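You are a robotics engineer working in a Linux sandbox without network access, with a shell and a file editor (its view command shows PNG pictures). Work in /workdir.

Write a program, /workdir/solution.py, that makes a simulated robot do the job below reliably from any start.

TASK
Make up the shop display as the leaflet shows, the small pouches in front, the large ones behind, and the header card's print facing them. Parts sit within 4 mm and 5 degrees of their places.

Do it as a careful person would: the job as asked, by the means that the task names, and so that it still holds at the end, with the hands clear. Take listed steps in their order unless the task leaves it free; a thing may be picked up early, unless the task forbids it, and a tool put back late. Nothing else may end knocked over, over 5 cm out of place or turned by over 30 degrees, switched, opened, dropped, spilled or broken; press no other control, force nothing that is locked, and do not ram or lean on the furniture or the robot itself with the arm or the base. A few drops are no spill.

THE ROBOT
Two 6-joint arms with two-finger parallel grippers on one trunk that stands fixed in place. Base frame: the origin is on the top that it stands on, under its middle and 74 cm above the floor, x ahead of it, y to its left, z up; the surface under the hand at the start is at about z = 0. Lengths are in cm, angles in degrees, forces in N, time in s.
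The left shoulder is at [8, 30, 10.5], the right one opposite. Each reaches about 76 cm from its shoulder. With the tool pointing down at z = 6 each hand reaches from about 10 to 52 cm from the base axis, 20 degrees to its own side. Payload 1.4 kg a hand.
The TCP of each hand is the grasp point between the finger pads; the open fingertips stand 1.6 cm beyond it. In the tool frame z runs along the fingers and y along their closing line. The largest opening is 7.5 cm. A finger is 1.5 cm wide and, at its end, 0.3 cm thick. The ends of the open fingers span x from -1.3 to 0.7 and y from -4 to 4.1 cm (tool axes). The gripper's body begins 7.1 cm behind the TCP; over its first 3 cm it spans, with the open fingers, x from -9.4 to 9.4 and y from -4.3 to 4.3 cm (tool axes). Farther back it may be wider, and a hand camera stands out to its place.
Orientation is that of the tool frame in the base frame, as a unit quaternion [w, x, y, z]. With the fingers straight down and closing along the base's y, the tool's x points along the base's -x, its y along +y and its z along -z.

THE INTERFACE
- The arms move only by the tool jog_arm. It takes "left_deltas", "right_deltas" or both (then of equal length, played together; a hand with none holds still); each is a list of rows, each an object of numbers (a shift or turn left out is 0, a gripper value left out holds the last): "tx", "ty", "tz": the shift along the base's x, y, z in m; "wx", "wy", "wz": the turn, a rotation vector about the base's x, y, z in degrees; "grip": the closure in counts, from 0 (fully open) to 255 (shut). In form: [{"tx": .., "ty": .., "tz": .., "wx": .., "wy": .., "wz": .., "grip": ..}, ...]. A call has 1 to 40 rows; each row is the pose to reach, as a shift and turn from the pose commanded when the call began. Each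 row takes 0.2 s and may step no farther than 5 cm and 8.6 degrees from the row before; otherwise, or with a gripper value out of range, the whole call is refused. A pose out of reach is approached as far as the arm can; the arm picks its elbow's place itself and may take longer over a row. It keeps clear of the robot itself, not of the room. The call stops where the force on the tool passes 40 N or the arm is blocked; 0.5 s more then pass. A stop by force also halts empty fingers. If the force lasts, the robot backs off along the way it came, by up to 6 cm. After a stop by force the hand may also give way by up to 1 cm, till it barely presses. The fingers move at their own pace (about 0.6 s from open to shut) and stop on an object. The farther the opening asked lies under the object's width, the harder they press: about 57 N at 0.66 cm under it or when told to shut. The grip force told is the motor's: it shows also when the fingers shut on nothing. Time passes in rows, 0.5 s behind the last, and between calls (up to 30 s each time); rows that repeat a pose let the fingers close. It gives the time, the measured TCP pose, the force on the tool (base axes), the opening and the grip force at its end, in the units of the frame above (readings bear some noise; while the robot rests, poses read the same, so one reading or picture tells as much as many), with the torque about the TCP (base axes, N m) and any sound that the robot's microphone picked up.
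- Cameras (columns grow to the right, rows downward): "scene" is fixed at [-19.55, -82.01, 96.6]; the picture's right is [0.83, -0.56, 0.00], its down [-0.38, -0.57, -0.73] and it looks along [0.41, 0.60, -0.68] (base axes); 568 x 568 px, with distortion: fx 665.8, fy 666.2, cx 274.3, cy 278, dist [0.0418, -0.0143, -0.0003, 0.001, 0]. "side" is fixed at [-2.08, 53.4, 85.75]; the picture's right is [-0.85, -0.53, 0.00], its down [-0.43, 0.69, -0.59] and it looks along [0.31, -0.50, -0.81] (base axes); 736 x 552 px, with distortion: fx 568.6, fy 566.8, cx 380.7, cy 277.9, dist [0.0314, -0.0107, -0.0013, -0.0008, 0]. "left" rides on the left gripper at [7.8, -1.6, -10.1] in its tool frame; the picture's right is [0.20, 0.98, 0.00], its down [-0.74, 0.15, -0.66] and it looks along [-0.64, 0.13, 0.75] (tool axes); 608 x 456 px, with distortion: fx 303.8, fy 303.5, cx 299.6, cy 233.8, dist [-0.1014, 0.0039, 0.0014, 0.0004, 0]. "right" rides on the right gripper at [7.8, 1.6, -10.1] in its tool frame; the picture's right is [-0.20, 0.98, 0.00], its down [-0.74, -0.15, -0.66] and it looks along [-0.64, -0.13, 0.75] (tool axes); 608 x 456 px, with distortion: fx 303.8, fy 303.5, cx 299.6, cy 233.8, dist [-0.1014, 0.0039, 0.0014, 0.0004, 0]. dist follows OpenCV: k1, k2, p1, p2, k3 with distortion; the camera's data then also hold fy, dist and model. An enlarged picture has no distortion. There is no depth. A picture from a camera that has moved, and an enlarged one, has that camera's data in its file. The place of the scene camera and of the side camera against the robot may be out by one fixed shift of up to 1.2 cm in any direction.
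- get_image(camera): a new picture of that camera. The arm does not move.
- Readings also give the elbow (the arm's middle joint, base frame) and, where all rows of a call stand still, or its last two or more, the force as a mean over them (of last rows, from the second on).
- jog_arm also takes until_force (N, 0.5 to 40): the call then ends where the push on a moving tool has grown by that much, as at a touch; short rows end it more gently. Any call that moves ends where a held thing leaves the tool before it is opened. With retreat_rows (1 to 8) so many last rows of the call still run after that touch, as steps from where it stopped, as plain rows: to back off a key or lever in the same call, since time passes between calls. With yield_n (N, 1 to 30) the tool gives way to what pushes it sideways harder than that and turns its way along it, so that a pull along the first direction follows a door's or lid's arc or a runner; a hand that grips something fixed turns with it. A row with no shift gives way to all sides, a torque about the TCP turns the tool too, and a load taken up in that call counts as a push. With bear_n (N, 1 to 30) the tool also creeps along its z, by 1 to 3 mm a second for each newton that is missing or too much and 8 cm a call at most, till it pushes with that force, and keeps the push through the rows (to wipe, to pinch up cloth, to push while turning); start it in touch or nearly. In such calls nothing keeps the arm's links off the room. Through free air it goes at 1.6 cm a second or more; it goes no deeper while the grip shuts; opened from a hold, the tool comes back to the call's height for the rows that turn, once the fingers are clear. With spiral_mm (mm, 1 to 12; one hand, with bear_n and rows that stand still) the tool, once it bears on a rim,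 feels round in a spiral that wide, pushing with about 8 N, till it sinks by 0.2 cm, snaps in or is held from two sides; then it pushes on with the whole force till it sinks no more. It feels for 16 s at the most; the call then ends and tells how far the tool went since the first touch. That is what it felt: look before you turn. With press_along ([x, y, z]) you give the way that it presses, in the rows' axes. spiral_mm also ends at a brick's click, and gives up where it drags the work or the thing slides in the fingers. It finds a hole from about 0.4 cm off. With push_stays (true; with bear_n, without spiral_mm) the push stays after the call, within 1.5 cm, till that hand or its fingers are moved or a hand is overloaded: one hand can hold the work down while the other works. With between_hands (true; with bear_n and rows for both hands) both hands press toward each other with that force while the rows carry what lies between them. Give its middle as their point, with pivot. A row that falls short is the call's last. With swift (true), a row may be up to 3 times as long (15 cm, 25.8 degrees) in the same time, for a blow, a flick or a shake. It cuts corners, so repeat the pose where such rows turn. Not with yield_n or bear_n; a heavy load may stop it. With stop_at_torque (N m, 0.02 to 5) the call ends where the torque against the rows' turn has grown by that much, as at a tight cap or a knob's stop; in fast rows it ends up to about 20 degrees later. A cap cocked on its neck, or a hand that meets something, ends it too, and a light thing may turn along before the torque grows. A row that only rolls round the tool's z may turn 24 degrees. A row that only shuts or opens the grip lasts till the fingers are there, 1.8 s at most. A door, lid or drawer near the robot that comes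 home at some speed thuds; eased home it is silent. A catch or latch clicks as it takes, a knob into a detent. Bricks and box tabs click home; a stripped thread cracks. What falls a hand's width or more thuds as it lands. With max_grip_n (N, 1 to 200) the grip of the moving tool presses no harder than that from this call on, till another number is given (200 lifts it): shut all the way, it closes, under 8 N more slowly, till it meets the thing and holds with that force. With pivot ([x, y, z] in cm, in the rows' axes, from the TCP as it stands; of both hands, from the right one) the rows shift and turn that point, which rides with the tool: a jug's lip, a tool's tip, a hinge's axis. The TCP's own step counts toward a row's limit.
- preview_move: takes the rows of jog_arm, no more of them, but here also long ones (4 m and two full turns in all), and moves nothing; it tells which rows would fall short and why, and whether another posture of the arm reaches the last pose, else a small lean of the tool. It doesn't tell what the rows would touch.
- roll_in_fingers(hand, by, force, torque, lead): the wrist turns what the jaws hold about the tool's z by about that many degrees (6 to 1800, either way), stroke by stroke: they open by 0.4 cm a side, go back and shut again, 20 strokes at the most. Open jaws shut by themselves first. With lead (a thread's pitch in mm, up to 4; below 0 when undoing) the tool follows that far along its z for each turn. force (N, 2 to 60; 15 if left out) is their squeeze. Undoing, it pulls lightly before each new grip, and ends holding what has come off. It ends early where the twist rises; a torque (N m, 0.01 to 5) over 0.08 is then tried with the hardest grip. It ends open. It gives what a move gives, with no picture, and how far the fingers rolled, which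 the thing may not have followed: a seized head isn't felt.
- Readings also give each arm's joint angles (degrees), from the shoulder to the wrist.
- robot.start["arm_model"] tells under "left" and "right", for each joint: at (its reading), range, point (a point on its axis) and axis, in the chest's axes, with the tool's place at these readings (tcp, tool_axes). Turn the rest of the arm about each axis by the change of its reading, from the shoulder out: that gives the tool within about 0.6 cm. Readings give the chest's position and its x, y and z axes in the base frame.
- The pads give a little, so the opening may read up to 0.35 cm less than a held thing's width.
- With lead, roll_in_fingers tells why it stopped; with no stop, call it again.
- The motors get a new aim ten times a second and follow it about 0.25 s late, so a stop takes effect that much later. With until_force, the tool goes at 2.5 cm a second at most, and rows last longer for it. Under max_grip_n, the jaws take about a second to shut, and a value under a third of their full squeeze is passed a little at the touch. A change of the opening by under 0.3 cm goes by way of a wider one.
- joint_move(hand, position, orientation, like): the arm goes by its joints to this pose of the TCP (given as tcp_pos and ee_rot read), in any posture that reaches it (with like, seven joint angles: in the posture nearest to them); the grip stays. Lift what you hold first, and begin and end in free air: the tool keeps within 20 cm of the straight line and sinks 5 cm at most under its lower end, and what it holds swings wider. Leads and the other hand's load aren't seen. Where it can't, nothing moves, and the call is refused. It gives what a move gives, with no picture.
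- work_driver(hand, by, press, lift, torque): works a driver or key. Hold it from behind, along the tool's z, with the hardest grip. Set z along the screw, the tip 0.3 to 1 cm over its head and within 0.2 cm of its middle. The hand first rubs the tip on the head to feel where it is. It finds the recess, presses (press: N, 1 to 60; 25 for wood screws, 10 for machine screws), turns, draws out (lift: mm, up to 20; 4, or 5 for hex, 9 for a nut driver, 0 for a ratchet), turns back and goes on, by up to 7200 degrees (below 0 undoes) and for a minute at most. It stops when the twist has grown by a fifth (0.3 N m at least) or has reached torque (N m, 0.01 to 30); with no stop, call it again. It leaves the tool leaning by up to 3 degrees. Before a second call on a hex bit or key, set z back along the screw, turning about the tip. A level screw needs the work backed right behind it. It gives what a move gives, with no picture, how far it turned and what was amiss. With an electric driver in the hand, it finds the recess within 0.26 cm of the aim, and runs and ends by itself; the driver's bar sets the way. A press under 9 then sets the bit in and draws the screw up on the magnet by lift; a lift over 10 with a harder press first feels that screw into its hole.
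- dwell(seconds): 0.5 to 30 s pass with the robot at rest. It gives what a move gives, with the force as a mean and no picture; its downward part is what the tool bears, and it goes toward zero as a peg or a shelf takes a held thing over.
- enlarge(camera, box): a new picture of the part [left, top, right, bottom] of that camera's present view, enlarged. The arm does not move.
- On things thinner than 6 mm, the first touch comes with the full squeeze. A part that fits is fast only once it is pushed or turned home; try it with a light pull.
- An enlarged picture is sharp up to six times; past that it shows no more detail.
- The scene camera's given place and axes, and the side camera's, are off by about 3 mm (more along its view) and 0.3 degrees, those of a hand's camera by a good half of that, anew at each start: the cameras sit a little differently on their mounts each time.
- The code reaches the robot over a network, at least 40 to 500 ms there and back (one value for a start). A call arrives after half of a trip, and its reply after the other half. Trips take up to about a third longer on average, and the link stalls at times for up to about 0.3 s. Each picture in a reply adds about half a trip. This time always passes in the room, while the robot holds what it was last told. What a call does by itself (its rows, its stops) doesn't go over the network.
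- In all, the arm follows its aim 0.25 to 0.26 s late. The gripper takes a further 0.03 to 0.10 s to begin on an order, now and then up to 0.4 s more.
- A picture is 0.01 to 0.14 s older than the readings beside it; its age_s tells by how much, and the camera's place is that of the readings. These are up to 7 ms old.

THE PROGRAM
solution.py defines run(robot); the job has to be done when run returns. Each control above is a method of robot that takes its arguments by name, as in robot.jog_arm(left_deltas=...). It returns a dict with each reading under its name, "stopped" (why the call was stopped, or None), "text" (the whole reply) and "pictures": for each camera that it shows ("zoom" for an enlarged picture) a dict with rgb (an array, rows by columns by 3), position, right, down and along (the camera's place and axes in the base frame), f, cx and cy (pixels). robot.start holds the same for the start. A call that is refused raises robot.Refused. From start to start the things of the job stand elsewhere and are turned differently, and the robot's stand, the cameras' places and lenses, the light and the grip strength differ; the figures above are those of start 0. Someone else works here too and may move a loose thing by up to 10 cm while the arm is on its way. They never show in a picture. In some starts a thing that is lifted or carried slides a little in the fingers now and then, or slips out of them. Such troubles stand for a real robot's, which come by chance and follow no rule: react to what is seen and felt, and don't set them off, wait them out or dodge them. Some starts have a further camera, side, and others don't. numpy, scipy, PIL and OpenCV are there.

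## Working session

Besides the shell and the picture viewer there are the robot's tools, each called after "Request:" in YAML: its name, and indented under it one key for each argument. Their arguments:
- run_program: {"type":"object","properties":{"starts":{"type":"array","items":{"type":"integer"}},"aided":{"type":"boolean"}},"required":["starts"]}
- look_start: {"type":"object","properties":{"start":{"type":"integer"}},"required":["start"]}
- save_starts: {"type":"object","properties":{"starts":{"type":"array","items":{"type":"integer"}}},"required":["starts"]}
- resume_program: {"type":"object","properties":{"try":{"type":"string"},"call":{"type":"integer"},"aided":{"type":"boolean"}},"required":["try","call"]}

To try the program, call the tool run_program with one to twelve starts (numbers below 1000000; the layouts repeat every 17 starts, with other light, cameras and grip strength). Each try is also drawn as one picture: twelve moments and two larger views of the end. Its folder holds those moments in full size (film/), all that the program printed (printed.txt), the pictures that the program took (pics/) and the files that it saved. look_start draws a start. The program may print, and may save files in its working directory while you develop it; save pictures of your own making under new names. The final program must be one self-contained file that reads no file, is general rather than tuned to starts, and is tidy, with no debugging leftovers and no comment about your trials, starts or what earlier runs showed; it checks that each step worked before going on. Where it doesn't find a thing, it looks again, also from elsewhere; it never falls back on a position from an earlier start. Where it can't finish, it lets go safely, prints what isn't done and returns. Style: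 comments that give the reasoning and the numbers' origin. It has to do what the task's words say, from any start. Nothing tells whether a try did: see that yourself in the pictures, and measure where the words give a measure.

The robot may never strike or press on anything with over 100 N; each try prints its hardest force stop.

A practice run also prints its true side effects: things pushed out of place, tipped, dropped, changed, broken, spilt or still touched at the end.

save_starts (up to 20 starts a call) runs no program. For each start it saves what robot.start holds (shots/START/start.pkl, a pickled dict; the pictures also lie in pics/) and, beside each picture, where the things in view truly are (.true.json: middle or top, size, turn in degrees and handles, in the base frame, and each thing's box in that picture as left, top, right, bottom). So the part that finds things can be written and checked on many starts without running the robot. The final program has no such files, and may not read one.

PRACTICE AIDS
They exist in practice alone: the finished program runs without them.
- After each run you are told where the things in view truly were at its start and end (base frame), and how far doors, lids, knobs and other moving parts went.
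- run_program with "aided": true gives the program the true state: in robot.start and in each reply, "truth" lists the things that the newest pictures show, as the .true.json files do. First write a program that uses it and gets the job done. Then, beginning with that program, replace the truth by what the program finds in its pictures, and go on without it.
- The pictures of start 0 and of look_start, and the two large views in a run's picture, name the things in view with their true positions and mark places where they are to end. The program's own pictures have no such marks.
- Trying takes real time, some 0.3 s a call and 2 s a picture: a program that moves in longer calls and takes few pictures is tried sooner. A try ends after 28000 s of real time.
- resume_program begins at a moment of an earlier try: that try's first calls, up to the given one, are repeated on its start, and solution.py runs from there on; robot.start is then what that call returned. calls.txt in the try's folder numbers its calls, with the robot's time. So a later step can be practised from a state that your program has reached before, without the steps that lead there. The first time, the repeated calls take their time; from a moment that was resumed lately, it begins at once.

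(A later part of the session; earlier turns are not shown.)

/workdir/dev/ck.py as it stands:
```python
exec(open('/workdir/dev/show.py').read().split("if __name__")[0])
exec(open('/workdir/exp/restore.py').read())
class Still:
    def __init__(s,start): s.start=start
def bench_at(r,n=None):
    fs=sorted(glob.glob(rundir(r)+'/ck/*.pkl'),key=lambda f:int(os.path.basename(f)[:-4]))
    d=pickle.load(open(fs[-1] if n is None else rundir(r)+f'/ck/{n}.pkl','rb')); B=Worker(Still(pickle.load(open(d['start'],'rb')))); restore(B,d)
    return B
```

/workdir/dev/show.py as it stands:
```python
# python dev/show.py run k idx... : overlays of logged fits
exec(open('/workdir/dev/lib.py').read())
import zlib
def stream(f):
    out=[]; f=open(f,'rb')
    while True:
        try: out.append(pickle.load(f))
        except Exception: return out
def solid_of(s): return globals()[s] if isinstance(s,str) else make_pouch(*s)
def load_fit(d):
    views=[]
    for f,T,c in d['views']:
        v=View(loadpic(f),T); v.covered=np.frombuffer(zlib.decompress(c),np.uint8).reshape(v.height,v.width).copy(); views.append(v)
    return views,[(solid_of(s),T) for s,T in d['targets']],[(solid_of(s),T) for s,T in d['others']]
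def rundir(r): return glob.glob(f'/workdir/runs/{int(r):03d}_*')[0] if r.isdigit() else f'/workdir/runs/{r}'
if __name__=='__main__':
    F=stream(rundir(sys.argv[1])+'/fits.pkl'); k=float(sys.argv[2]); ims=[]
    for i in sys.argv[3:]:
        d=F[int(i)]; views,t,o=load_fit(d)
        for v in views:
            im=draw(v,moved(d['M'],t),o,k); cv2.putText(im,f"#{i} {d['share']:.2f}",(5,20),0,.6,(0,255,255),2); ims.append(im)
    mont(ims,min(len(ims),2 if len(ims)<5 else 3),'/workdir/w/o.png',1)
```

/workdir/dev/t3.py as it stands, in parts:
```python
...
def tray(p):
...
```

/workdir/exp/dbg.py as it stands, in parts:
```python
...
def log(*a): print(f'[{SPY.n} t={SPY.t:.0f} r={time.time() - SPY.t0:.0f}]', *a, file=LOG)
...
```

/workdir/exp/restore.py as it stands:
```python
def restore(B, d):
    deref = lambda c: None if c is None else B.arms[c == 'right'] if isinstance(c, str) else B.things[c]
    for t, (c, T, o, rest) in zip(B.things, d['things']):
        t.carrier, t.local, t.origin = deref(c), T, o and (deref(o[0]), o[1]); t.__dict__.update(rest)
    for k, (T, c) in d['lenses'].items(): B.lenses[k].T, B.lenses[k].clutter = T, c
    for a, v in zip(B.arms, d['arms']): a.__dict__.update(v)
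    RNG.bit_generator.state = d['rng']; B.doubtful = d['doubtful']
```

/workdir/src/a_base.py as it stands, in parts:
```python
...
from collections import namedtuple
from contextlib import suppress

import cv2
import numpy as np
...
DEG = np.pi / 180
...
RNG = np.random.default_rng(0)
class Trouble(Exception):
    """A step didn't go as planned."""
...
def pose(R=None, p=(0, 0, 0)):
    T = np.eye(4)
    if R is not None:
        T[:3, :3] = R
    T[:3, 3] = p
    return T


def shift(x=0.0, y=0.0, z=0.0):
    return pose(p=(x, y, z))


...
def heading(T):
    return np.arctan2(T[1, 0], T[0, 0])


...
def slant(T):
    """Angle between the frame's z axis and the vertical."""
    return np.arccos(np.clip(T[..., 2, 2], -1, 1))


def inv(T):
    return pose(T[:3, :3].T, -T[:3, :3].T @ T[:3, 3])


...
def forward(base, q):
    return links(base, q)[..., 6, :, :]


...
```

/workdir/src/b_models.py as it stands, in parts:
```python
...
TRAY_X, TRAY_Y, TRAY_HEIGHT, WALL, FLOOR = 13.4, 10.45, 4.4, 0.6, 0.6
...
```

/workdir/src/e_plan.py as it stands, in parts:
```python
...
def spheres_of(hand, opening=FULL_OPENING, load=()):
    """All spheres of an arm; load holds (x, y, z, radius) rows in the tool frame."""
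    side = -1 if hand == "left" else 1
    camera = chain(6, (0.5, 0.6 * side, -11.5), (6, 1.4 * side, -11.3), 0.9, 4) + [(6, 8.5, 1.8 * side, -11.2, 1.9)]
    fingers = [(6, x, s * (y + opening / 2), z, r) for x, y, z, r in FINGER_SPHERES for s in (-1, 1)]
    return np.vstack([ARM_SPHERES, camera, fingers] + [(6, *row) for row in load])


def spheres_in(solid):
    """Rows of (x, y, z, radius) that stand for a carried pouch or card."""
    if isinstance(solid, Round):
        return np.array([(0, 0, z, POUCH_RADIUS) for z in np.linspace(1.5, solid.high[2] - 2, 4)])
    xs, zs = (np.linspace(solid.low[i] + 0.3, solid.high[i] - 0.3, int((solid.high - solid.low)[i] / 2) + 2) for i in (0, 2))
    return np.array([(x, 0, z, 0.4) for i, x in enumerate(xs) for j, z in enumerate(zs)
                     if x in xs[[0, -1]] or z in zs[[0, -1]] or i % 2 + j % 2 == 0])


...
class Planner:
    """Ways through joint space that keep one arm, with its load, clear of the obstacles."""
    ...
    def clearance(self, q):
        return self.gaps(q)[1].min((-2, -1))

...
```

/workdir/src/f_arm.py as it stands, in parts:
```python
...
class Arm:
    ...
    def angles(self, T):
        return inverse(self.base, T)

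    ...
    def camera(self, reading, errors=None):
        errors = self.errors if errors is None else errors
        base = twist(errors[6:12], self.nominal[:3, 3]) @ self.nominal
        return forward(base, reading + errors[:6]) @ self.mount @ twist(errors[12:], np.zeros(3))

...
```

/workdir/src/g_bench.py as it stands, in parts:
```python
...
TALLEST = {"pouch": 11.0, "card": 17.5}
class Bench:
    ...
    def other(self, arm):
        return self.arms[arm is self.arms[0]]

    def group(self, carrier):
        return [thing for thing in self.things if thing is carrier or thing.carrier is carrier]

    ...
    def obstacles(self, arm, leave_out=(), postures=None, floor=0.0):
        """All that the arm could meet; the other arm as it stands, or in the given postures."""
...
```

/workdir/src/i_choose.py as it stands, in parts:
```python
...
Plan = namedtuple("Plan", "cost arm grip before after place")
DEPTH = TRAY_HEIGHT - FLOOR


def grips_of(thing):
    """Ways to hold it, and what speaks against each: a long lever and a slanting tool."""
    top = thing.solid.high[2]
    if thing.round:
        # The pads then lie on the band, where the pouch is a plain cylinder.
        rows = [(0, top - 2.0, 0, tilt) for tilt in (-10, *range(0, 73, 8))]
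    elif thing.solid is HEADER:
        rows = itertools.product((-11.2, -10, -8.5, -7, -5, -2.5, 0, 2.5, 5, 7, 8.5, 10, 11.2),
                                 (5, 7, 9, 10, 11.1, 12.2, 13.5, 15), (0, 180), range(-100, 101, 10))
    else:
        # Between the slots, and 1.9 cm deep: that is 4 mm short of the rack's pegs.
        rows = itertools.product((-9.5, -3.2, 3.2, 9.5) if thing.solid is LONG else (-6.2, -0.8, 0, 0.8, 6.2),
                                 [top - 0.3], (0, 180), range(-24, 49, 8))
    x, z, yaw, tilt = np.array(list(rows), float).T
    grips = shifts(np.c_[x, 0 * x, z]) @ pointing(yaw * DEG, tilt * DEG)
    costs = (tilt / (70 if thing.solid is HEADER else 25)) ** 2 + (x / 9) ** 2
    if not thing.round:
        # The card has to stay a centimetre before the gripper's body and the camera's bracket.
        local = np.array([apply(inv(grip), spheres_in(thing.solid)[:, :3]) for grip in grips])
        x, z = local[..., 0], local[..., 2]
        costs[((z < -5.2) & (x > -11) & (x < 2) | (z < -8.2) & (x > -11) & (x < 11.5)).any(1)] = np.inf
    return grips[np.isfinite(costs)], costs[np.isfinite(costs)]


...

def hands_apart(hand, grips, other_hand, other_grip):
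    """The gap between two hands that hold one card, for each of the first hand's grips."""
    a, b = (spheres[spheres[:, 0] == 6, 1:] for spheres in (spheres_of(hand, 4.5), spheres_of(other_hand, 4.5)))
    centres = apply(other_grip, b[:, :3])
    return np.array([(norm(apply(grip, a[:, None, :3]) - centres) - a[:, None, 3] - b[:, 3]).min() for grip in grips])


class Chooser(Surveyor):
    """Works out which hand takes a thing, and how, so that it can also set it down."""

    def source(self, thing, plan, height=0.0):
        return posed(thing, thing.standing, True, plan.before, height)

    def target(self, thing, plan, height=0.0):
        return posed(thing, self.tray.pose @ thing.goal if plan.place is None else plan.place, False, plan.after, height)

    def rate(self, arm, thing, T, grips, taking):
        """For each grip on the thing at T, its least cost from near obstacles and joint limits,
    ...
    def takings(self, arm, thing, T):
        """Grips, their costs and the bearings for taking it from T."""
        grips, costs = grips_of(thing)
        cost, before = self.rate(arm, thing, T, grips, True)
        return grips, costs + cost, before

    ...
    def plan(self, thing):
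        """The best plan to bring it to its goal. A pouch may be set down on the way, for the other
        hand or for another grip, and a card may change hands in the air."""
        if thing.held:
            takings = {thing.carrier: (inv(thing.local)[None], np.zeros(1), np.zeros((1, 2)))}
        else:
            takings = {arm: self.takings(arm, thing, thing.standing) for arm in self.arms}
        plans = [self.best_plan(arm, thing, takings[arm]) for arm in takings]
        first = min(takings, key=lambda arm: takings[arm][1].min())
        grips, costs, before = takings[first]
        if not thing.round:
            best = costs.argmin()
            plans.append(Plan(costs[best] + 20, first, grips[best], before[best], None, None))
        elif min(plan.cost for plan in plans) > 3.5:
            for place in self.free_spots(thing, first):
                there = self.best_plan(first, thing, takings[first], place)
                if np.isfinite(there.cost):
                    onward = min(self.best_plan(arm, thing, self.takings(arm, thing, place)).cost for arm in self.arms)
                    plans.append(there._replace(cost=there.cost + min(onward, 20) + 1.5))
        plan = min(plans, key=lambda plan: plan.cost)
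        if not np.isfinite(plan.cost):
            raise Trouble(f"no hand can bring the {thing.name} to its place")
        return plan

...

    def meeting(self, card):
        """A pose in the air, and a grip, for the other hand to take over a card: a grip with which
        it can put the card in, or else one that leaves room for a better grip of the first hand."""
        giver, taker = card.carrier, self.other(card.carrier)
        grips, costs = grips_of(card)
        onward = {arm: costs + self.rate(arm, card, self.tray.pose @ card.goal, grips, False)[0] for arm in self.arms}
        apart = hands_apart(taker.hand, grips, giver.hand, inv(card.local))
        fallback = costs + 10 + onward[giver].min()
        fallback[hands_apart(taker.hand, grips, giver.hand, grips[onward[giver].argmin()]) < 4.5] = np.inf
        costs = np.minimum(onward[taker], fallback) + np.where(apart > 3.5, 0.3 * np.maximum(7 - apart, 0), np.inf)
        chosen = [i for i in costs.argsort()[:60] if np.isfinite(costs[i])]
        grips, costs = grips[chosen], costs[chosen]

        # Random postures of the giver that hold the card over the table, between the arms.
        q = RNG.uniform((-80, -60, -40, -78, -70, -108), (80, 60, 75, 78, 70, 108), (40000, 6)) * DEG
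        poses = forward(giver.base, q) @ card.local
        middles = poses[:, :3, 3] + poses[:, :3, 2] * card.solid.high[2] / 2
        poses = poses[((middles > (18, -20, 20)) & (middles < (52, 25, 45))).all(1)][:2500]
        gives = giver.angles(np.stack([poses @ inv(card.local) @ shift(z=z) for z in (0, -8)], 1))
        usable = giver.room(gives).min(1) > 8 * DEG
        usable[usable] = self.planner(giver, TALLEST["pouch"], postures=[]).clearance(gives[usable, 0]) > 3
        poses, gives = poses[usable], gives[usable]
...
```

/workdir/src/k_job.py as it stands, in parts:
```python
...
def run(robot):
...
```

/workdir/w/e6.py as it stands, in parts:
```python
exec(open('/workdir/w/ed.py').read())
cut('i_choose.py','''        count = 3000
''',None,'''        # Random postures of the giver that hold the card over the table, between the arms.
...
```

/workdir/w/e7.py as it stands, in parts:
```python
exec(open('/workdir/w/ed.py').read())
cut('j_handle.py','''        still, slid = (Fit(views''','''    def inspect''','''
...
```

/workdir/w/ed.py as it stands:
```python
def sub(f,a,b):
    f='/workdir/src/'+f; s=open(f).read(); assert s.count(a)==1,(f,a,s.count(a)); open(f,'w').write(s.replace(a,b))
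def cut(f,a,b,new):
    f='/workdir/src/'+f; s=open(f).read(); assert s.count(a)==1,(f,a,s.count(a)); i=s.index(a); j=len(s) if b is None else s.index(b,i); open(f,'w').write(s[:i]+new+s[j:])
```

```bash
cd /workdir && cat > dev/h7.py <<'E'
exec(open('/workdir/dev/ck.py').read())
def desc(g): return f'x={g[0,3]:5.1f} z={g[2,3]:4.1f} t={np.arctan2(g[0,2],-g[2,2])/DEG:4.0f}{"+" if g[1,1]>0 else "-"}'
B=bench_at(sys.argv[1],int(sys.argv[2])); self=B; card=B.cards[5]
giver, taker = card.carrier, self.other(card.carrier)
print(giver.hand, desc(inv(card.local)))
grips, costs = grips_of(card)
onward = {arm: costs + self.rate(arm, card, self.tray.pose @ card.goal, grips, False)[0] for arm in self.arms}
apart = hands_apart(taker.hand, grips, giver.hand, inv(card.local))
print('apart ok',(apart>3.5).sum())
fallback = costs + 10 + onward[giver].min()
fallback[hands_apart(taker.hand, grips, giver.hand, grips[onward[giver].argmin()]) < 4.5] = np.inf
c = np.minimum(onward[taker], fallback) + np.where(apart > 3.5, 0.3 * np.maximum(7 - apart, 0), np.inf)
print('finite',np.isfinite(c).sum())
ok=np.flatnonzero(apart>3.5); G=grips[ok]
q = RNG.uniform((-80, -60, -40, -78, -70, -108), (80, 60, 75, 78, 70, 108), (40000, 6)) * DEG
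poses = forward(giver.base, q) @ card.local
middles = poses[:, :3, 3] + poses[:, :3, 2] * card.solid.high[2] / 2
poses = poses[((middles > (18, -20, 20)) & (middles < (52, 25, 45))).all(1)][:2500]; print(len(poses))
gives = giver.angles(np.stack([poses @ inv(card.local) @ shift(z=z) for z in (0, -8)], 1))
usable = giver.room(gives).min(1) > 8 * DEG
usable[usable] = self.planner(giver, TALLEST["pouch"], postures=[]).clearance(gives[usable, 0]) > 3
poses, gives = poses[usable], gives[usable]; print(len(poses))
for j,g in zip(ok[::3],G[::3]):
    takes = taker.angles(np.stack([poses @ g @ shift(z=z) for z in (0, -8)], 1))
    room=taker.room(takes).min(1); idx=np.flatnonzero(room>8*DEG); good=0; cl=[]
    for i in idx[np.argsort(-room[idx])][:12]:
        planner = Planner(taker, spheres_of(taker.hand, 4.5), self.obstacles(taker, [card], gives[i], TALLEST["pouch"]))
        cl.append(planner.clearance(takes[i]).min())
    print(desc(g),f'apart {apart[j]:.1f} cost {c[j]:.1f} reach {len(idx)}',np.round(sorted(cl)[::-1][:3],1))
E
python dev/h7.py 022_start126 815 | head -70
```

```text
left x=  7.0 z=15.0 t= -60-
apart ok 415
finite 17
1936
655
x=-11.2 z= 5.0 t=  70+ apart 17.8 cost inf reach 15 [6.8 6.4 6.2]
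x=-11.2 z= 5.0 t= 100+ apart 17.5 cost 13.9 reach 0 []
x=-11.2 z= 5.0 t=  80- apart 17.6 cost inf reach 6 [ 1.5  0.1 -2.6]
x=-11.2 z= 5.0 t=  50- apart 18.1 cost inf reach 33 [13.5 10.3 10.2]
x=-11.2 z= 7.0 t=  90+ apart 16.6 cost inf reach 0 []
x=-11.2 z= 7.0 t=  90- apart 16.6 cost 13.5 reach 1 [-4.]
x=-11.2 z= 7.0 t=  60- apart 16.9 cost inf reach 19 [13.4 10.6 10. ]
x=-11.2 z= 9.0 t=  60+ apart 16.1 cost inf reach 28 [11.6 10.6  9.8]
x=-11.2 z= 9.0 t=  90+ apart 15.9 cost inf reach 0 []
x=-11.2 z= 9.0 t=  90- apart 15.9 cost inf reach 1 [-2.1]
x=-11.2 z= 9.0 t=  60- apart 16.1 cost inf reach 20 [13.6 11.8 11.3]
x=-11.2 z=10.0 t=  50+ apart 15.8 cost inf reach 41 [12.3 12.  11.5]
x=-11.2 z=10.0 t=  80+ apart 15.6 cost inf reach 5 [7.7 7.7 6.6]
x=-11.2 z=10.0 t= 100- apart 15.6 cost 13.9 reach 0 []
x=-11.2 z=10.0 t=  70- apart 15.7 cost inf reach 14 [10.7 10.6  9.9]
x=-11.2 z=10.0 t=  40- apart 16.1 cost inf reach 49 [13.8 12.4 12.1]
x=-11.2 z=11.1 t=  20+ apart 11.0 cost inf reach 73 [9.3 8.5 8.5]
x=-11.2 z=11.1 t=  50+ apart 15.6 cost inf reach 40 [12.9 12.3 12.1]
x=-11.2 z=11.1 t=  80+ apart 15.3 cost inf reach 5 [8.7 7.5 7.1]
x=-11.2 z=11.1 t= 100- apart 15.4 cost 13.9 reach 0 []
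x=-11.2 z=11.1 t=  70- apart 15.4 cost inf reach 14 [11.5 11.5 10.9]
x=-11.2 z=11.1 t=  40- apart 15.8 cost inf reach 49 [14.1 13.7 12.3]
x=-11.2 z=11.1 t=  -0- apart 8.3 cost inf reach 72 [5.8 5.8 5.8]
x=-11.2 z=12.2 t=  20+ apart 11.3 cost inf reach 68 [9.3 9.  8.9]
x=-11.2 z=12.2 t=  50+ apart 15.4 cost inf reach 39 [13.4 12.3 12.2]
x=-11.2 z=12.2 t=  80+ apart 15.1 cost inf reach 5 [8.5 8.3 6.6]
x=-11.2 z=12.2 t= 100- apart 15.2 cost 13.9 reach 0 []
x=-11.2 z=12.2 t=  70- apart 15.2 cost inf reach 14 [12.4 11.9 10.8]
x=-11.2 z=12.2 t=  40- apart 15.5 cost inf reach 45 [14.  13.5 12.5]
x=-11.2 z=12.2 t=  10- apart 10.4 cost inf reach 63 [7.8 7.8 7.8]
x=-11.2 z=12.2 t= -20- apart 4.4 cost inf reach 58 [-0.2 -0.2 -0.2]
x=-11.2 z=13.5 t=  10+ apart 9.8 cost inf reach 72 [7.8 7.8 7.8]
x=-11.2 z=13.5 t=  40+ apart 15.1 cost inf reach 47 [12.7 12.7 12.7]
x=-11.2 z=13.5 t=  70+ apart 15.0 cost inf reach 10 [10.7  9.8  9.1]
x=-11.2 z=13.5 t= 100+ apart 15.0 cost inf reach 0 []
x=-11.2 z=13.5 t=  80- apart 15.0 cost inf reach 6 [9.1 7.9 4.8]
x=-11.2 z=13.5 t=  50- apart 15.2 cost inf reach 30 [14.1 13.8 12.3]
x=-11.2 z=13.5 t=  20- apart 12.6 cost inf reach 59 [10. 10. 10.]
x=-11.2 z=13.5 t= -10- apart 6.7 cost inf reach 67 [3.8 3.8 3.8]
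x=-11.2 z=15.0 t= -10+ apart 7.2 cost inf reach 64 [4.1 4.1 4.1]
x=-11.2 z=15.0 t=  20+ apart 11.5 cost inf reach 59 [9.2 9.2 8.7]
x=-11.2 z=15.0 t=  50+ apart 15.1 cost inf reach 34 [13.5 12.6 12.5]
x=-11.2 z=15.0 t=  80+ apart 15.0 cost inf reach 4 [10.7  7.   5.3]
x=-11.2 z=15.0 t= 100- apart 15.0 cost inf reach 0 []
x=-11.2 z=15.0 t=  70- apart 15.0 cost inf reach 14 [13.6 12.8 11.2]
x=-11.2 z=15.0 t=  40- apart 15.2 cost inf reach 40 [14.  13.7 13.4]
x=-11.2 z=15.0 t=  10- apart 10.4 cost inf reach 58 [7.8 7.8 7.8]
x=-11.2 z=15.0 t= -20- apart 5.2 cost inf reach 54 [1. 1. 1.]
x=-10.0 z= 5.0 t=  90+ apart 16.5 cost inf reach 0 []
x=-10.0 z= 5.0 t=  90- apart 16.5 cost 13.2 reach 1 [-4.6]
x=-10.0 z= 5.0 t=  60- apart 16.9 cost inf reach 23 [9.7 9.4 8.8]
x=-10.0 z= 7.0 t= 100+ apart 15.5 cost inf reach 0 []
x=-10.0 z= 7.0 t=  80- apart 15.6 cost inf reach 8 [8.6 4.3 2.9]
x=-10.0 z= 7.0 t=  50- apart 16.0 cost inf reach 36 [13.2 11.9 10.9]
x=-10.0 z= 9.0 t=  90+ apart 14.7 cost inf reach 1 [-6.]
x=-10.0 z= 9.0 t=  90- apart 14.7 cost inf reach 1 [-0.8]
x=-10.0 z= 9.0 t=  60- apart 15.0 cost inf reach 21 [13.6 12.3 12.3]
x=-10.0 z=10.0 t=  70+ apart 14.5 cost inf reach 16 [10.   9.9  9.1]
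x=-10.0 z=10.0 t= 100+ apart 14.4 cost inf reach 0 []
x=-10.0 z=10.0 t=  80- apart 14.5 cost inf reach 9 [10.3  7.   7. ]
x=-10.0 z=10.0 t=  50- apart 14.8 cost inf reach 41 [14.1 12.8 11.7]
x=-10.0 z=11.1 t=  50+ apart 14.5 cost inf reach 43 [12.5 12.2 11.8]
x=-10.0 z=11.1 t=  80+ apart 14.2 cost inf reach 8 [8.9 8.3 8.1]
x=-10.0 z=11.1 t= 100- apart 14.2 cost inf reach 0 []
x=-10.0 z=11.1 t=  70- apart 14.2 cost inf reach 14 [12.7 11.7 11.5]Exception ignored on flushing sys.stdout:
BrokenPipeError: [Errno 32] Broken pipe
```

```bash
cd /workdir && cp -r src w/src_bak6 && cat > w/e1.py <<'E'
exec(open('/workdir/w/ed.py').read())
cut('i_choose.py','def hands_apart(','class Chooser','''def passing(giver, grips, taker, other_grips):
    """The cost of a change of hands on a card, for each pair of grips. The hands need room, as seen from the
    card's face, and the arms can hardly turn them against each other by over 130 degrees."""
    def discs(arm, tools):
        spheres = spheres_of(arm.hand)
        x, z, radius = np.unique(spheres[spheres[:, 0] == 6][:, [1, 3, 4]], axis=0).T
        return (1, 0, 1j, 0) @ tools @ np.stack([x, 0 * x, z, 1 + 0 * x]), radius

    (first, radii), (second, other_radii) = discs(giver, grips), discs(taker, other_grips)
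    apart = np.array([(np.abs(first[..., None] - row) - radii[:, None] - other_radii).min((1, 2)) for row in second]).T
    facing = np.maximum(-grips[:, :3, 2] @ other_grips[:, :3, 2].T - 0.35, 0)
    return np.where(apart > 3.3, HANDOVER + 0.3 * np.maximum(7 - apart, 0) + 30 * facing ** 2, np.inf)


''')
sub('i_choose.py','DEPTH = TRAY_HEIGHT - FLOOR\n','''DEPTH = TRAY_HEIGHT - FLOOR
# Costs: an easy grip has under 1, one at the edge of what an arm can do about 10.
HANDOVER, LAST_RESORT = 15, 60
''')
cut('i_choose.py','''        first = min(takings, key=''','''        elif min(plan.cost''','''        if not thing.round and min(plan.cost for plan in plans) > HANDOVER:
            prospects = self.prospects(thing)
            for arm, (grips, costs, before) in takings.items():
                costs = costs + np.minimum(self.handing(arm, thing, grips, prospects), LAST_RESORT)
                plans.append(Plan(costs.min(), arm, grips[costs.argmin()], before[costs.argmin()], None, None))
''')
sub('i_choose.py','''        elif min(plan.cost for plan in plans) > 3.5:
''','''        elif thing.round and min(plan.cost for plan in plans) > 3.5:
            first = min(takings, key=lambda arm: takings[arm][1].min())
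''')
cut('i_choose.py','    def meeting(self, card):','        # Random postures of the giver','''    def handing(self, arm, card, grips, prospects):
        """For each of these grips, the cost of passing the card on and of all that follows."""
        onward = prospects[self.other(arm)]
        some = (onward + RNG.uniform(0, 3, len(onward))).argsort()[:60]
        return (passing(arm, grips, self.other(arm), grips_of(card)[0][some]) + onward[some]).min(1)

    def prospects(self, card):
        """For each arm and grip, the cost of getting the card to its goal, with changes of hands if need be."""
        grips, costs = grips_of(card)
        prospects = {arm: costs + self.rate(arm, card, self.tray.pose @ card.goal, grips, False)[0] for arm in self.arms}
        for arm in self.arms * 2:
            prospects[arm] = np.minimum(prospects[arm], costs + self.handing(arm, card, grips, prospects))
        return prospects

    def meeting(self, card):
        """A pose in the air, and a grip with good prospects, for the other hand to take over a card."""
        giver, taker, grips = card.carrier, self.other(card.carrier), grips_of(card)[0]
        worth = np.minimum(self.prospects(card)[taker], LAST_RESORT) + passing(giver, inv(card.local)[None], taker, grips)[0]
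        order = (worth + RNG.uniform(0, 1, len(worth))).argsort()[:np.isfinite(worth).sum()]

''')
cut('i_choose.py','''        gives = giver.angles(np.stack([poses @ inv(card.local)''',None,'''        gives = giver.angles(np.stack([poses @ inv(card.local) @ shift(z=z) for z in (0, -8)], 1))
        usable = giver.room(gives).min(1) > 8 * DEG
        usable[usable] = (self.planner(giver, TALLEST["pouch"], postures=[]).clearance(gives[usable]) > (3, 1)).all(1)
        poses, gives = poses[usable], gives[usable]
        for some in np.array_split(order, len(order) // 50 + 1):
            takes = taker.angles(np.stack([poses[:, None] @ grips[some] @ shift(z=z) for z in (0, -8)], 2))
            room = np.minimum(taker.room(takes).min(2), giver.room(gives).min(1)[:, None])
            costs = np.where(room > 8 * DEG, worth[some] + 15 * DEG / np.abs(room) + slant(poses)[:, None], np.inf)
            for i, j in zip(*np.unravel_index(costs.argsort(None)[:min(np.isfinite(costs).sum(), 400)], costs.shape)):
                planner = Planner(taker, spheres_of(taker.hand, 4.5), self.obstacles(taker, [card], gives[i], TALLEST["pouch"]))
                if planner.clearance(takes[i, j]).min() > 1:
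                    return gives[i, 0], takes[i, j], grips[some[j]]
        raise Trouble(f"the hands can't pass on the {card.name}")
''')
E
python w/e1.py && cat > dev/h8.py <<'E'
# header chain at the last checkpoint before the header is fetched
exec(open('/workdir/dev/ck.py').read())
import re
def desc(g): return f'x={g[0,3]:5.1f} z={g[2,3]:4.1f} t={np.arctan2(g[0,2],-g[2,2])/DEG:4.0f}{"+" if g[1,1]>0 else "-"}'
for r in sys.argv[1:]:
    m=re.search(r'\[(\d+) [^\n]*=== MOVE header',open(rundir(r)+'/log.txt').read())
    if not m: continue
    B=bench_at(r,int(m.group(1))); h=B.header; out=r; t=time.time()
    try:
      for k in range(5):
        p=B.plan(h); out+=f' | {p.arm.hand[0]} {desc(p.grip)} {p.cost:.1f}'
        if p.after is not None: break
        h.carrier,h.local=p.arm,inv(p.grip)
        g,k,grip=B.meeting(h); h.carrier,h.local=B.other(p.arm),inv(grip)
    except Trouble as e: out+=str(e)
    print(out,f'{time.time()-t:.0f}s',flush=True)
import resource; print(resource.getrusage(0).ru_maxrss/1e3,'MB')
E
python dev/h8.py $(ls runs | grep -E '^02[02]_')
```

```text
020_start100 | l x=  0.0 z=11.1 t=  -0- 1.4 28s
020_start101 | l x= -2.5 z=15.0 t= -30- 1.8 28s
020_start102 | l x=  0.0 z=13.5 t=  20+ 1.6 25s
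020_start103 | l x=  0.0 z=12.2 t= -20- 0.8 28s
020_start104 | l x=  0.0 z=11.1 t=  -0- 3.9 27s
020_start106 | l x=  0.0 z=12.2 t= -20- 0.2 27s
020_start107 | l x=  0.0 z=12.2 t=  20+ 2.8 26s
020_start108 | l x= -5.0 z=13.5 t=  20- 1.8 29s
020_start109 | l x=  7.0 z=15.0 t= -60- 61.3 | r x= -8.5 z=13.5 t=  50- 17.0 | l x= 11.2 z=12.2 t=  20+ 2.0 348s
Still running in the background as job /tmp/bash_jobs.1000/0e4d9c41bb17 (pid 8758).
```

```bash
cd /workdir && top -bn1 | head -12; cat /tmp/bash_jobs.1000/0e4d9c41bb17/stdout | tail -3
```

```text
top - 03:00:18 up  7:47,  0 users,  load average: 1.04, 0.97, 1.19
Tasks: 76 total, 2 running, 74 sleep, 0 d-sleep, 0 stopped, 0 zombie
%Cpu(s): 51.2 us,  2.3 sy,  0.0 ni, 46.5 id,  0.0 wa,  0.0 hi,  0.0 si,  0.0 st 
MiB Mem :   3987.3 total,   3422.4 free,    525.5 used,    297.1 buff/cache     
MiB Swap:      0.0 total,      0.0 free,      0.0 used.   3461.7 avail Mem 

  PID USER      PR  NI    VIRT    RES    SHR S  %CPU  %MEM     TIME+ COMMAND
 8767 agent     20   0  493236 190964  48124 R 100.0   4.7   9:45.38 python3.13
    1 root      10 -10   69196  14376   9564 S   0.0   0.4   3:17.82 process_a+
    2 root      20   0       0      0      0 S   0.0   0.0   0:00.00 kthreadd
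    3 root      20   0       0      0      0 S   0.0   0.0   0:00.00 pool_work+
    4 root       0 -20       0      0      0 I   0.0   0.0   0:00.00 kworker/R+
020_start107 | l x=  0.0 z=12.2 t=  20+ 2.8 26s
020_start108 | l x= -5.0 z=13.5 t=  20- 1.8 29s
020_start109 | l x=  7.0 z=15.0 t= -60- 61.3 | r x= -8.5 z=13.5 t=  50- 17.0 | l x= 11.2 z=12.2 t=  20+ 2.0 348s
```

```bash
cd /workdir && kill -- -$(cat /tmp/bash_jobs.1000/0e4d9c41bb17/pid); cat > dev/p1.py <<'E'
exec(open('/workdir/dev/ck.py').read())
import cProfile,pstats
B=bench_at('022_start115',798)
cProfile.run('p=B.plan(B.header)','/tmp/prof'); pstats.Stats('/tmp/prof').sort_stats('cumtime').print_stats(18); print(p.cost)
E
timeout 500 python dev/p1.py | cut -c1-150 | tail -28
```

```text
         1586623 function calls (1586446 primitive calls) in 118.349 seconds

   Ordered by: cumulative time
   List reduced from 155 to 18 due to restriction <18>

   ncalls  tottime  percall  cumtime  percall filename:lineno(function)
        1    0.000    0.000  118.349  118.349 {built-in method builtins.exec}
        1    0.000    0.000  118.349  118.349 <string>:1(<module>)
        1    0.000    0.000  118.349  118.349 /workdir/src/i_choose.py:131(plan)
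        9    0.654    0.073  108.508   12.056 /workdir/src/i_choose.py:12(grips_of)
    39312   98.247    0.002  104.402    0.003 /workdir/src/e_plan.py:34(spheres_in)
        6    0.001    0.000   80.233   13.372 /workdir/src/i_choose.py:169(handing)
        1    0.000    0.000   64.044   64.044 /workdir/src/i_choose.py:175(prospects)
        2    0.000    0.000   24.257   12.129 /workdir/src/i_choose.py:119(takings)
        6    7.143    1.190    7.680    1.280 /workdir/src/i_choose.py:80(passing)
   117936    0.886    0.000    3.679    0.000 /workdir/src/e_plan.py:38(<genexpr>)
    39430    2.462    0.000    2.462    0.000 {built-in method numpy.array}
        6    0.005    0.001    2.157    0.359 /workdir/src/i_choose.py:103(rate)
    39440    0.710    0.000    1.754    0.000 /workdir/src/a_base.py:101(inv)
    39372    1.545    0.000    1.611    0.000 /workdir/src/a_base.py:105(apply)
       20    0.000    0.000    1.513    0.076 /workdir/src/e_plan.py:93(clearance)
       20    0.142    0.007    1.511    0.076 /workdir/src/e_plan.py:80(gaps)
      791    1.125    0.001    1.125    0.001 {method 'reduce' of 'numpy.ufunc' objects}


18.27916359119713
```

```bash
cd /workdir && cat > w/e2.py <<'E'
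exec(open('/workdir/w/ed.py').read())
sub('a_base.py','from contextlib import suppress\n','from contextlib import suppress\nfrom functools import cache\n')
sub('e_plan.py','def spheres_in(solid):','@cache\ndef spheres_in(solid):')
sub('i_choose.py','def grips_of(thing):','@cache\ndef grips_of(thing):')
E
python w/e2.py && timeout 550 python dev/h8.py $(ls runs | grep -E '^02[02]_')
```

```text
020_start100 | l x=  0.0 z=11.1 t=  -0- 1.4 2s
020_start101 | l x= -2.5 z=15.0 t= -30- 1.8 2s
020_start102 | l x=  0.0 z=13.5 t=  20+ 1.6 2s
020_start103 | l x=  0.0 z=12.2 t= -20- 0.8 2s
020_start104 | l x=  0.0 z=11.1 t=  -0- 3.9 1s
020_start106 | l x=  0.0 z=12.2 t= -20- 0.2 2s
020_start107 | l x=  0.0 z=12.2 t=  20+ 2.8 2s
020_start108 | l x= -5.0 z=13.5 t=  20- 1.8 3s
020_start109 | l x=  7.0 z=15.0 t= -60- 61.3 | r x= -8.5 z=13.5 t=  50- 17.0 | l x= 11.2 z=12.2 t=  20+ 2.0 32s
020_start110 | l x= -2.5 z=13.5 t=  30+ 2.0 2s
020_start111 | l x=  0.0 z=12.2 t=  20+ 0.7 2s
022_start105 | l x= -2.5 z=15.0 t= -30- 0.5 3s
022_start112 | l x=  0.0 z=12.2 t= -20- 2.3 2s
022_start113 | l x=  0.0 z=12.2 t=  20+ 1.9 2s
022_start114 | l x=  0.0 z=12.2 t= -20- 1.8 2s
022_start115 | l x= -7.0 z=12.2 t= -10- 18.3 | r x=  8.5 z=12.2 t= -80- 0.0 15s
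022_start116 | l x= -5.0 z=13.5 t= -10- 32.7 | r x=  8.5 z= 5.0 t= -70+ 15.3 | l x=  2.5 z=15.0 t=  30+ 0.0 28s
022_start118 | l x= -2.5 z=15.0 t= -30- 1.7 1s
022_start121 | l x=  0.0 z=11.1 t=  -0- 3.7 1s
022_start122 | l x=  0.0 z=13.5 t= -20- 0.4 3s
022_start123 | l x=  0.0 z=12.2 t= -20- 0.2 2s
022_start126 | l x=  7.0 z=15.0 t= -60- 61.3 | r x= -8.5 z=13.5 t=  40- 17.0 | l x=  8.5 z=15.0 t=  -0- 60.0 | r x=  8.5 z= 5.0 t= -80+ 15.3 | l x= -2.5 z=15.0 t=  30+ 0.0 54s
022_start127 | l x= -2.5 z=13.5 t=  30+ 1.9 3s
446.772 MB
```

```bash
cd /workdir && cat > w/e3.py <<'E'
exec(open('/workdir/w/ed.py').read())
cut('i_choose.py','def passing(','class Chooser','''def passing(grips, other_grips):
    """The cost of a change of hands on a card, for each pair of grips. The hands need room, as seen from the
    card's face, and the arms can hardly turn them against each other by over 130 degrees."""
    spheres = spheres_of("left")
    x, z, radius = np.unique(spheres[spheres[:, 0] == 6][:, [1, 3, 4]], axis=0).astype(np.float32).T
    first, second = (((1, 0, 1j, 0) @ tools @ np.stack([x, 0 * x, z, 1 + 0 * x])).astype(np.complex64)
                     for tools in (grips, other_grips))
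    apart = np.array([(np.abs(second[..., None] - discs) - radius[:, None] - radius).min((1, 2)) for discs in first])
    facing = np.maximum(-grips[:, :3, 2] @ other_grips[:, :3, 2].T - 0.35, 0)
    return np.where(apart > 3.3, HANDOVER + 0.3 * np.maximum(7 - apart, 0) + 30 * facing ** 2, np.inf)


''')
sub('i_choose.py','''costs = costs + np.minimum(self.handing(arm, thing, grips, prospects), LAST_RESORT)''',
 '''costs = costs + (passing(grips, grips_of(thing)[0]) + prospects[self.other(arm)]).min(1, initial=LAST_RESORT)''')
cut('i_choose.py','    def handing(','    def prospects','')
sub('i_choose.py','''        for arm in self.arms * 2:
            prospects[arm] = np.minimum(prospects[arm], costs + self.handing(arm, card, grips, prospects))
''','''        changes = passing(grips, grips)
        for arm in self.arms * 2:
            prospects[arm] = np.minimum(prospects[arm], costs + (changes + prospects[self.other(arm)]).min(1))
''')
sub('i_choose.py','passing(giver, inv(card.local)[None], taker, grips)[0]','passing(inv(card.local)[None], grips)[0]')
E
python w/e3.py && timeout 550 python dev/h8.py 020_start109 022_start115 022_start116 022_start126 022_start126
```

```text
020_start109 | l x=  7.0 z=15.0 t= -60- 34.7 | r x= -8.5 z=13.5 t=  40- 17.2 | l x=  5.0 z=12.2 t= -20- 33.0 | r x= -8.5 z= 5.0 t=  90- 15.5 | l x= -0.0 z=12.2 t=  20+ 0.2 130s
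022_start115 | l x= -7.0 z=12.2 t= -10- 18.3 | r x=  8.5 z=12.2 t= -80- 0.0 51s
022_start116 | l x= -2.5 z=13.5 t= -10- 32.5 | r x= 10.0 z= 5.0 t= -80- 15.3 | l x=  2.5 z=15.0 t=  30+ 0.0 75s
022_start126 | l x=  7.0 z=15.0 t= -60- 34.6 | r x=-10.0 z=13.5 t=  50- 16.6 | l x= 11.2 z=15.0 t=  30+ 1.3 78s
022_start126 | l x=  7.0 z=15.0 t= -60- 34.6 | r x=-10.0 z=13.5 t=  50- 16.6 | l x= 11.2 z=15.0 t=  30+ 1.3 82s
452.836 MB
```

```bash
cd /workdir && cat > w/e4.py <<'E'
exec(open('/workdir/w/ed.py').read())
cut('i_choose.py','''    spheres = spheres_of("left")''','''    apart =''','''    # The hand's outline as discs (x, z, radius): fingers, body, motor, camera.
    x, z, radius = np.array([(0, 0.9, 0.8), (-0.8, -1.2, 1.6), (-2.2, -4.2, 3.0), (-7.3, -7.9, 2.7), (-2, -8, 2.8),
                             (-4.4, -12, 3.1), (-4.4, -16.6, 3.1), (4, -11.4, 1), (8.5, -11.2, 1.9)]).T
    first, second = ((1, 0, 1j, 0) @ tools @ np.stack([x, 0 * x, z, 1 + 0 * x]) for tools in (grips, other_grips))
''')
cut('i_choose.py','''        order = (worth''',None,'''        alone = self.planner(giver, TALLEST["pouch"], postures=[])
        for slack in (2, 4, 6, 8, 10, 12, 20, 40, 80):
            some = RNG.permutation(np.flatnonzero(worth < worth.min() + slack))[:40]
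            # Random postures of the giver that hold the card over the table, between the arms.
            q = RNG.uniform((-80, -60, -40, -78, -70, -108), (80, 60, 75, 78, 70, 108), (50000, 6)) * DEG
            poses = forward(giver.base, q) @ card.local
            middles = poses[:, :3, 3] + poses[:, :3, 2] * card.solid.high[2] / 2
            poses = poses[((middles > (18, -20, 20)) & (middles < (52, 25, 45))).all(1)]
            gives = giver.angles(np.stack([poses @ inv(card.local) @ shift(z=z) for z in (0, -8)], 1))
            usable = giver.room(gives).min(1) > 8 * DEG
            usable[usable] = (alone.clearance(gives[usable]) > (3, 1)).all(1)
            poses, gives = poses[usable], gives[usable]
            takes = taker.angles(np.stack([poses[:, None] @ grips[some] @ shift(z=z) for z in (0, -8)], 2))
            room = np.minimum(taker.room(takes).min(2), giver.room(gives).min(1)[:, None])
            costs = np.where(room > 8 * DEG, worth[some] + 15 * DEG / np.abs(room) + slant(poses)[:, None], np.inf)
            for i, j in zip(*np.unravel_index(costs.argsort(None)[:min(np.isfinite(costs).sum(), 300)], costs.shape)):
                planner = Planner(taker, spheres_of(taker.hand, 4.5), self.obstacles(taker, [card], gives[i], TALLEST["pouch"]))
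                if planner.clearance(takes[i, j]).min() > 1:
                    return gives[i, 0], takes[i, j], grips[some[j]]
        raise Trouble(f"the hands can't pass on the {card.name}")
''')
E
python w/e4.py && timeout 550 python dev/h8.py 020_start109 020_start109 022_start115 022_start115 022_start116 022_start116 022_start126 022_start126
```

```text
020_start109 | l x=  7.0 z=15.0 t= -60- 34.7 | r x=-10.0 z=15.0 t=  30- 17.1 | l x=  7.0 z=13.5 t= -20+ 33.0 | r x=-10.0 z= 5.0 t=  90- 15.3 | l x= -0.0 z=12.2 t=  20+ 0.2 61s
020_start109 | l x=  7.0 z=15.0 t= -60- 34.7 | r x=-10.0 z=15.0 t=  30- 17.1 | l x=  7.0 z=13.5 t= -20+ 33.0 | r x=-10.0 z= 5.0 t=  90- 15.3 | l x= -0.0 z=12.2 t=  20+ 0.2 57s
022_start115 | l x= -7.0 z=12.2 t= -10- 18.4 | r x=  8.5 z=12.2 t= -80- 0.0 9s
022_start115 | l x= -7.0 z=12.2 t= -10- 18.4 | r x=  8.5 z=12.2 t= -80- 0.0 9s
022_start116 | l x= -2.5 z=13.5 t= -10- 32.5 | r x= 11.2 z= 5.0 t= -70- 15.3 | l x=  2.5 z=15.0 t=  30+ 0.0 14s
022_start116 | l x= -2.5 z=13.5 t= -10- 32.5 | r x= 11.2 z= 5.0 t= -70- 15.3 | l x=  2.5 z=15.0 t=  30+ 0.0 12s
022_start126 | l x=  7.0 z=15.0 t= -60- 34.6 | r x= -8.5 z=13.5 t=  50- 16.9 | l x= 11.2 z=12.2 t=  20+ 2.2 40s
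022_start126 | l x=  7.0 z=15.0 t= -60- 34.6 | r x= -8.5 z=13.5 t=  50- 16.9 | l x= 11.2 z=12.2 t=  20+ 2.2 42s
532.312 MB
```

```bash
cd /workdir && cat > dev/h9.py <<'E'
exec(open('/workdir/dev/ck.py').read())
import re
def desc(g): return f'x={g[0,3]:5.1f} z={g[2,3]:4.1f} t={np.arctan2(g[0,2],-g[2,2])/DEG:4.0f}{"+" if g[1,1]>0 else "-"}'
r='020_start109'
m=re.search(r'\[(\d+) [^\n]*=== MOVE header',open(rundir(r)+'/log.txt').read())
self=B=bench_at(r,int(m.group(1))); card=B.header; grips=grips_of(card)[0]; D=[desc(g) for g in grips]
taker,giver=B.arms
card.carrier,card.local=giver,inv(grips[D.index('x=-10.0 z=15.0 t=  30-')])
worth = np.minimum(self.prospects(card)[taker], LAST_RESORT) + passing(inv(card.local)[None], grips)[0]
print('leaflet',B.leaflet.pose[:3,3],heading(B.leaflet.pose)/DEG)
q = RNG.uniform((-80, -60, -40, -78, -70, -108), (80, 60, 75, 78, 70, 108), (200000, 6)) * DEG
poses = forward(giver.base, q) @ card.local
middles = poses[:, :3, 3] + poses[:, :3, 2] * card.solid.high[2] / 2
k=((middles > (10, -35, 15)) & (middles < (65, 35, 60))).all(1); poses=poses[k]; middles=middles[k]
gives = giver.angles(np.stack([poses @ inv(card.local) @ shift(z=z) for z in (0, -8)], 1))
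k=giver.room(gives).min(1) > 8 * DEG; poses,gives,middles=poses[k],gives[k],middles[k]; print(len(poses))
alone = self.planner(giver, TALLEST["pouch"], postures=[])
for j in worth.argsort()[:14]:
    takes = taker.angles(np.stack([poses @ grips[j] @ shift(z=z) for z in (0, -8)], 1))
    room=taker.room(takes).min(1); idx=np.flatnonzero(room>8*DEG); n0=len(idx); idx=idx[:300]
    idx=idx[(alone.clearance(gives[idx]) > (3, 1)).all(1)]; cl=[]
    for i in idx[:40]:
        planner = Planner(taker, spheres_of(taker.hand, 4.5), self.obstacles(taker, [card], gives[i], TALLEST["pouch"]))
        cl.append(planner.clearance(takes[i]).min())
    print(D[j],f'{worth[j]:.1f}',n0,len(idx),np.round(sorted(cl)[::-1][:6],1),middles[idx[np.argmax(cl)]] if cl else '')
E
python dev/h9.py
```

```text
leaflet [53.172  6.774  0.   ] -45.33838349975858
14969
x=  8.5 z=15.0 t=  30+ 17.1 538 165 [-4.7 -4.7 -4.7 -4.7 -4.7 -4.7] [57.17  30.522 28.739]
x= 10.0 z=15.0 t=  30+ 17.4 550 163 [-4.3 -4.3 -4.3 -4.3 -4.3 -4.3] [63.485  7.594 36.057]
x=  7.0 z=15.0 t=  30+ 17.4 531 156 [-4.7 -4.7 -4.7 -4.7 -4.7 -4.7] [57.17  30.522 28.739]
x=  7.0 z=13.5 t=  20+ 17.5 627 166 [-5.5 -5.5 -5.5 -5.5 -5.5 -5.5] [43.392 33.048 32.418]
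x=  8.5 z=13.5 t=  20+ 17.8 644 165 [-4.1 -4.1 -4.1 -4.1 -4.1 -4.1] [48.851 16.364 53.427]
x= 11.2 z=15.0 t=  30+ 17.8 572 163 [-3.4 -3.4 -3.4 -3.4 -3.4 -3.4] [58.707 19.972 44.794]
x=  7.0 z=15.0 t=  20+ 18.1 622 154 [-4.9 -4.9 -4.9 -4.9 -4.9 -4.9] [53.845 23.169 20.513]
x= 10.0 z=13.5 t=  20+ 18.3 655 167 [-2.6 -2.6 -2.6 -2.6 -2.6 -2.6] [57.17  30.522 28.739]
x= 11.2 z=12.2 t=  20+ 18.6 686 167 [-1.2 -1.2 -1.2 -1.2 -1.2 -1.2] [41.767 -5.957 54.74 ]
x= 10.0 z=12.2 t=  20+ 18.6 661 171 [-2.3 -2.3 -2.3 -2.3 -2.3 -2.3] [33.234 25.492 47.674]
x=  8.5 z=15.0 t=  20+ 18.6 638 151 [-3.8 -3.8 -3.8 -3.8 -3.8 -3.8] [53.845 23.169 20.513]
x=  5.0 z=12.2 t=  10+ 19.9 753 170 [-4.6 -4.6 -4.6 -4.6 -4.6 -4.6] [61.884  5.838 34.097]
x= 11.2 z=13.5 t=  20+ 20.5 674 164 [-1.4 -1.4 -1.4 -1.4 -1.4 -1.4] [57.17  30.522 28.739]
x=  5.0 z=12.2 t= -20- 48.5 1379 124 [4.4 4.4 4.4 4.4 4.4 4.4] [57.17  30.522 28.739]
```

```bash
cd /workdir && cat > w/e5.py <<'E'
exec(open('/workdir/w/ed.py').read())
cut('i_choose.py','''    # The hand's outline as discs''','''    first, second =''','''    # The hand's outline as discs (x, z, radius): fingers, body, motor, camera; it also backs off by 8 cm.
    x, z, radius = np.array([(0, 0.9, 0.8), (-0.8, -1.2, 1.6), (-2.2, -4.2, 3.0), (-7.3, -7.9, 2.7), (-7.3, -15.9, 2.7),
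                             (-2, -8, 2.8), *[(-4.4, z, 3.1) for z in (-12, -18, -24.6)], (4, -11.4, 1),
                             *[(8.5, z, 1.9) for z in (-11.2, -15.2, -19.2)]]).T
''')
E
python w/e5.py && timeout 550 python dev/h8.py 020_start109 020_start109 022_start115  022_start116  022_start126 022_start126
```

```text
020_start109 | l x=  8.5 z=13.5 t= -50- 35.0 | r x=-10.0 z= 7.0 t=  60- 16.8 | l x=  8.5 z=15.0 t=  30+ 0.4 22s
020_start109 | l x=  8.5 z=13.5 t= -50- 35.0 | r x=-10.0 z= 7.0 t=  60- 16.8 | l x=  8.5 z=15.0 t=  30+ 0.4 20s
022_start115 | l x= -7.0 z=12.2 t= -10- 18.4 | r x=  8.5 z=12.2 t= -80- 0.0 13s
022_start116 | l x= -2.5 z=13.5 t= -10- 32.5 | r x=  8.5 z= 5.0 t= -80+ 15.3 | l x=  2.5 z=15.0 t=  30+ 0.0 18s
022_start126 | l x=  8.5 z=13.5 t= -50- 35.0 | r x=-10.0 z= 5.0 t=  60- 16.4 | l x=  7.0 z=15.0 t=  30+ 0.3 18s
022_start126 | l x=  8.5 z=13.5 t= -50- 35.0 | r x=-10.0 z= 5.0 t=  60- 16.4 | l x=  7.0 z=15.0 t=  30+ 0.3 19s
522.76 MB
```

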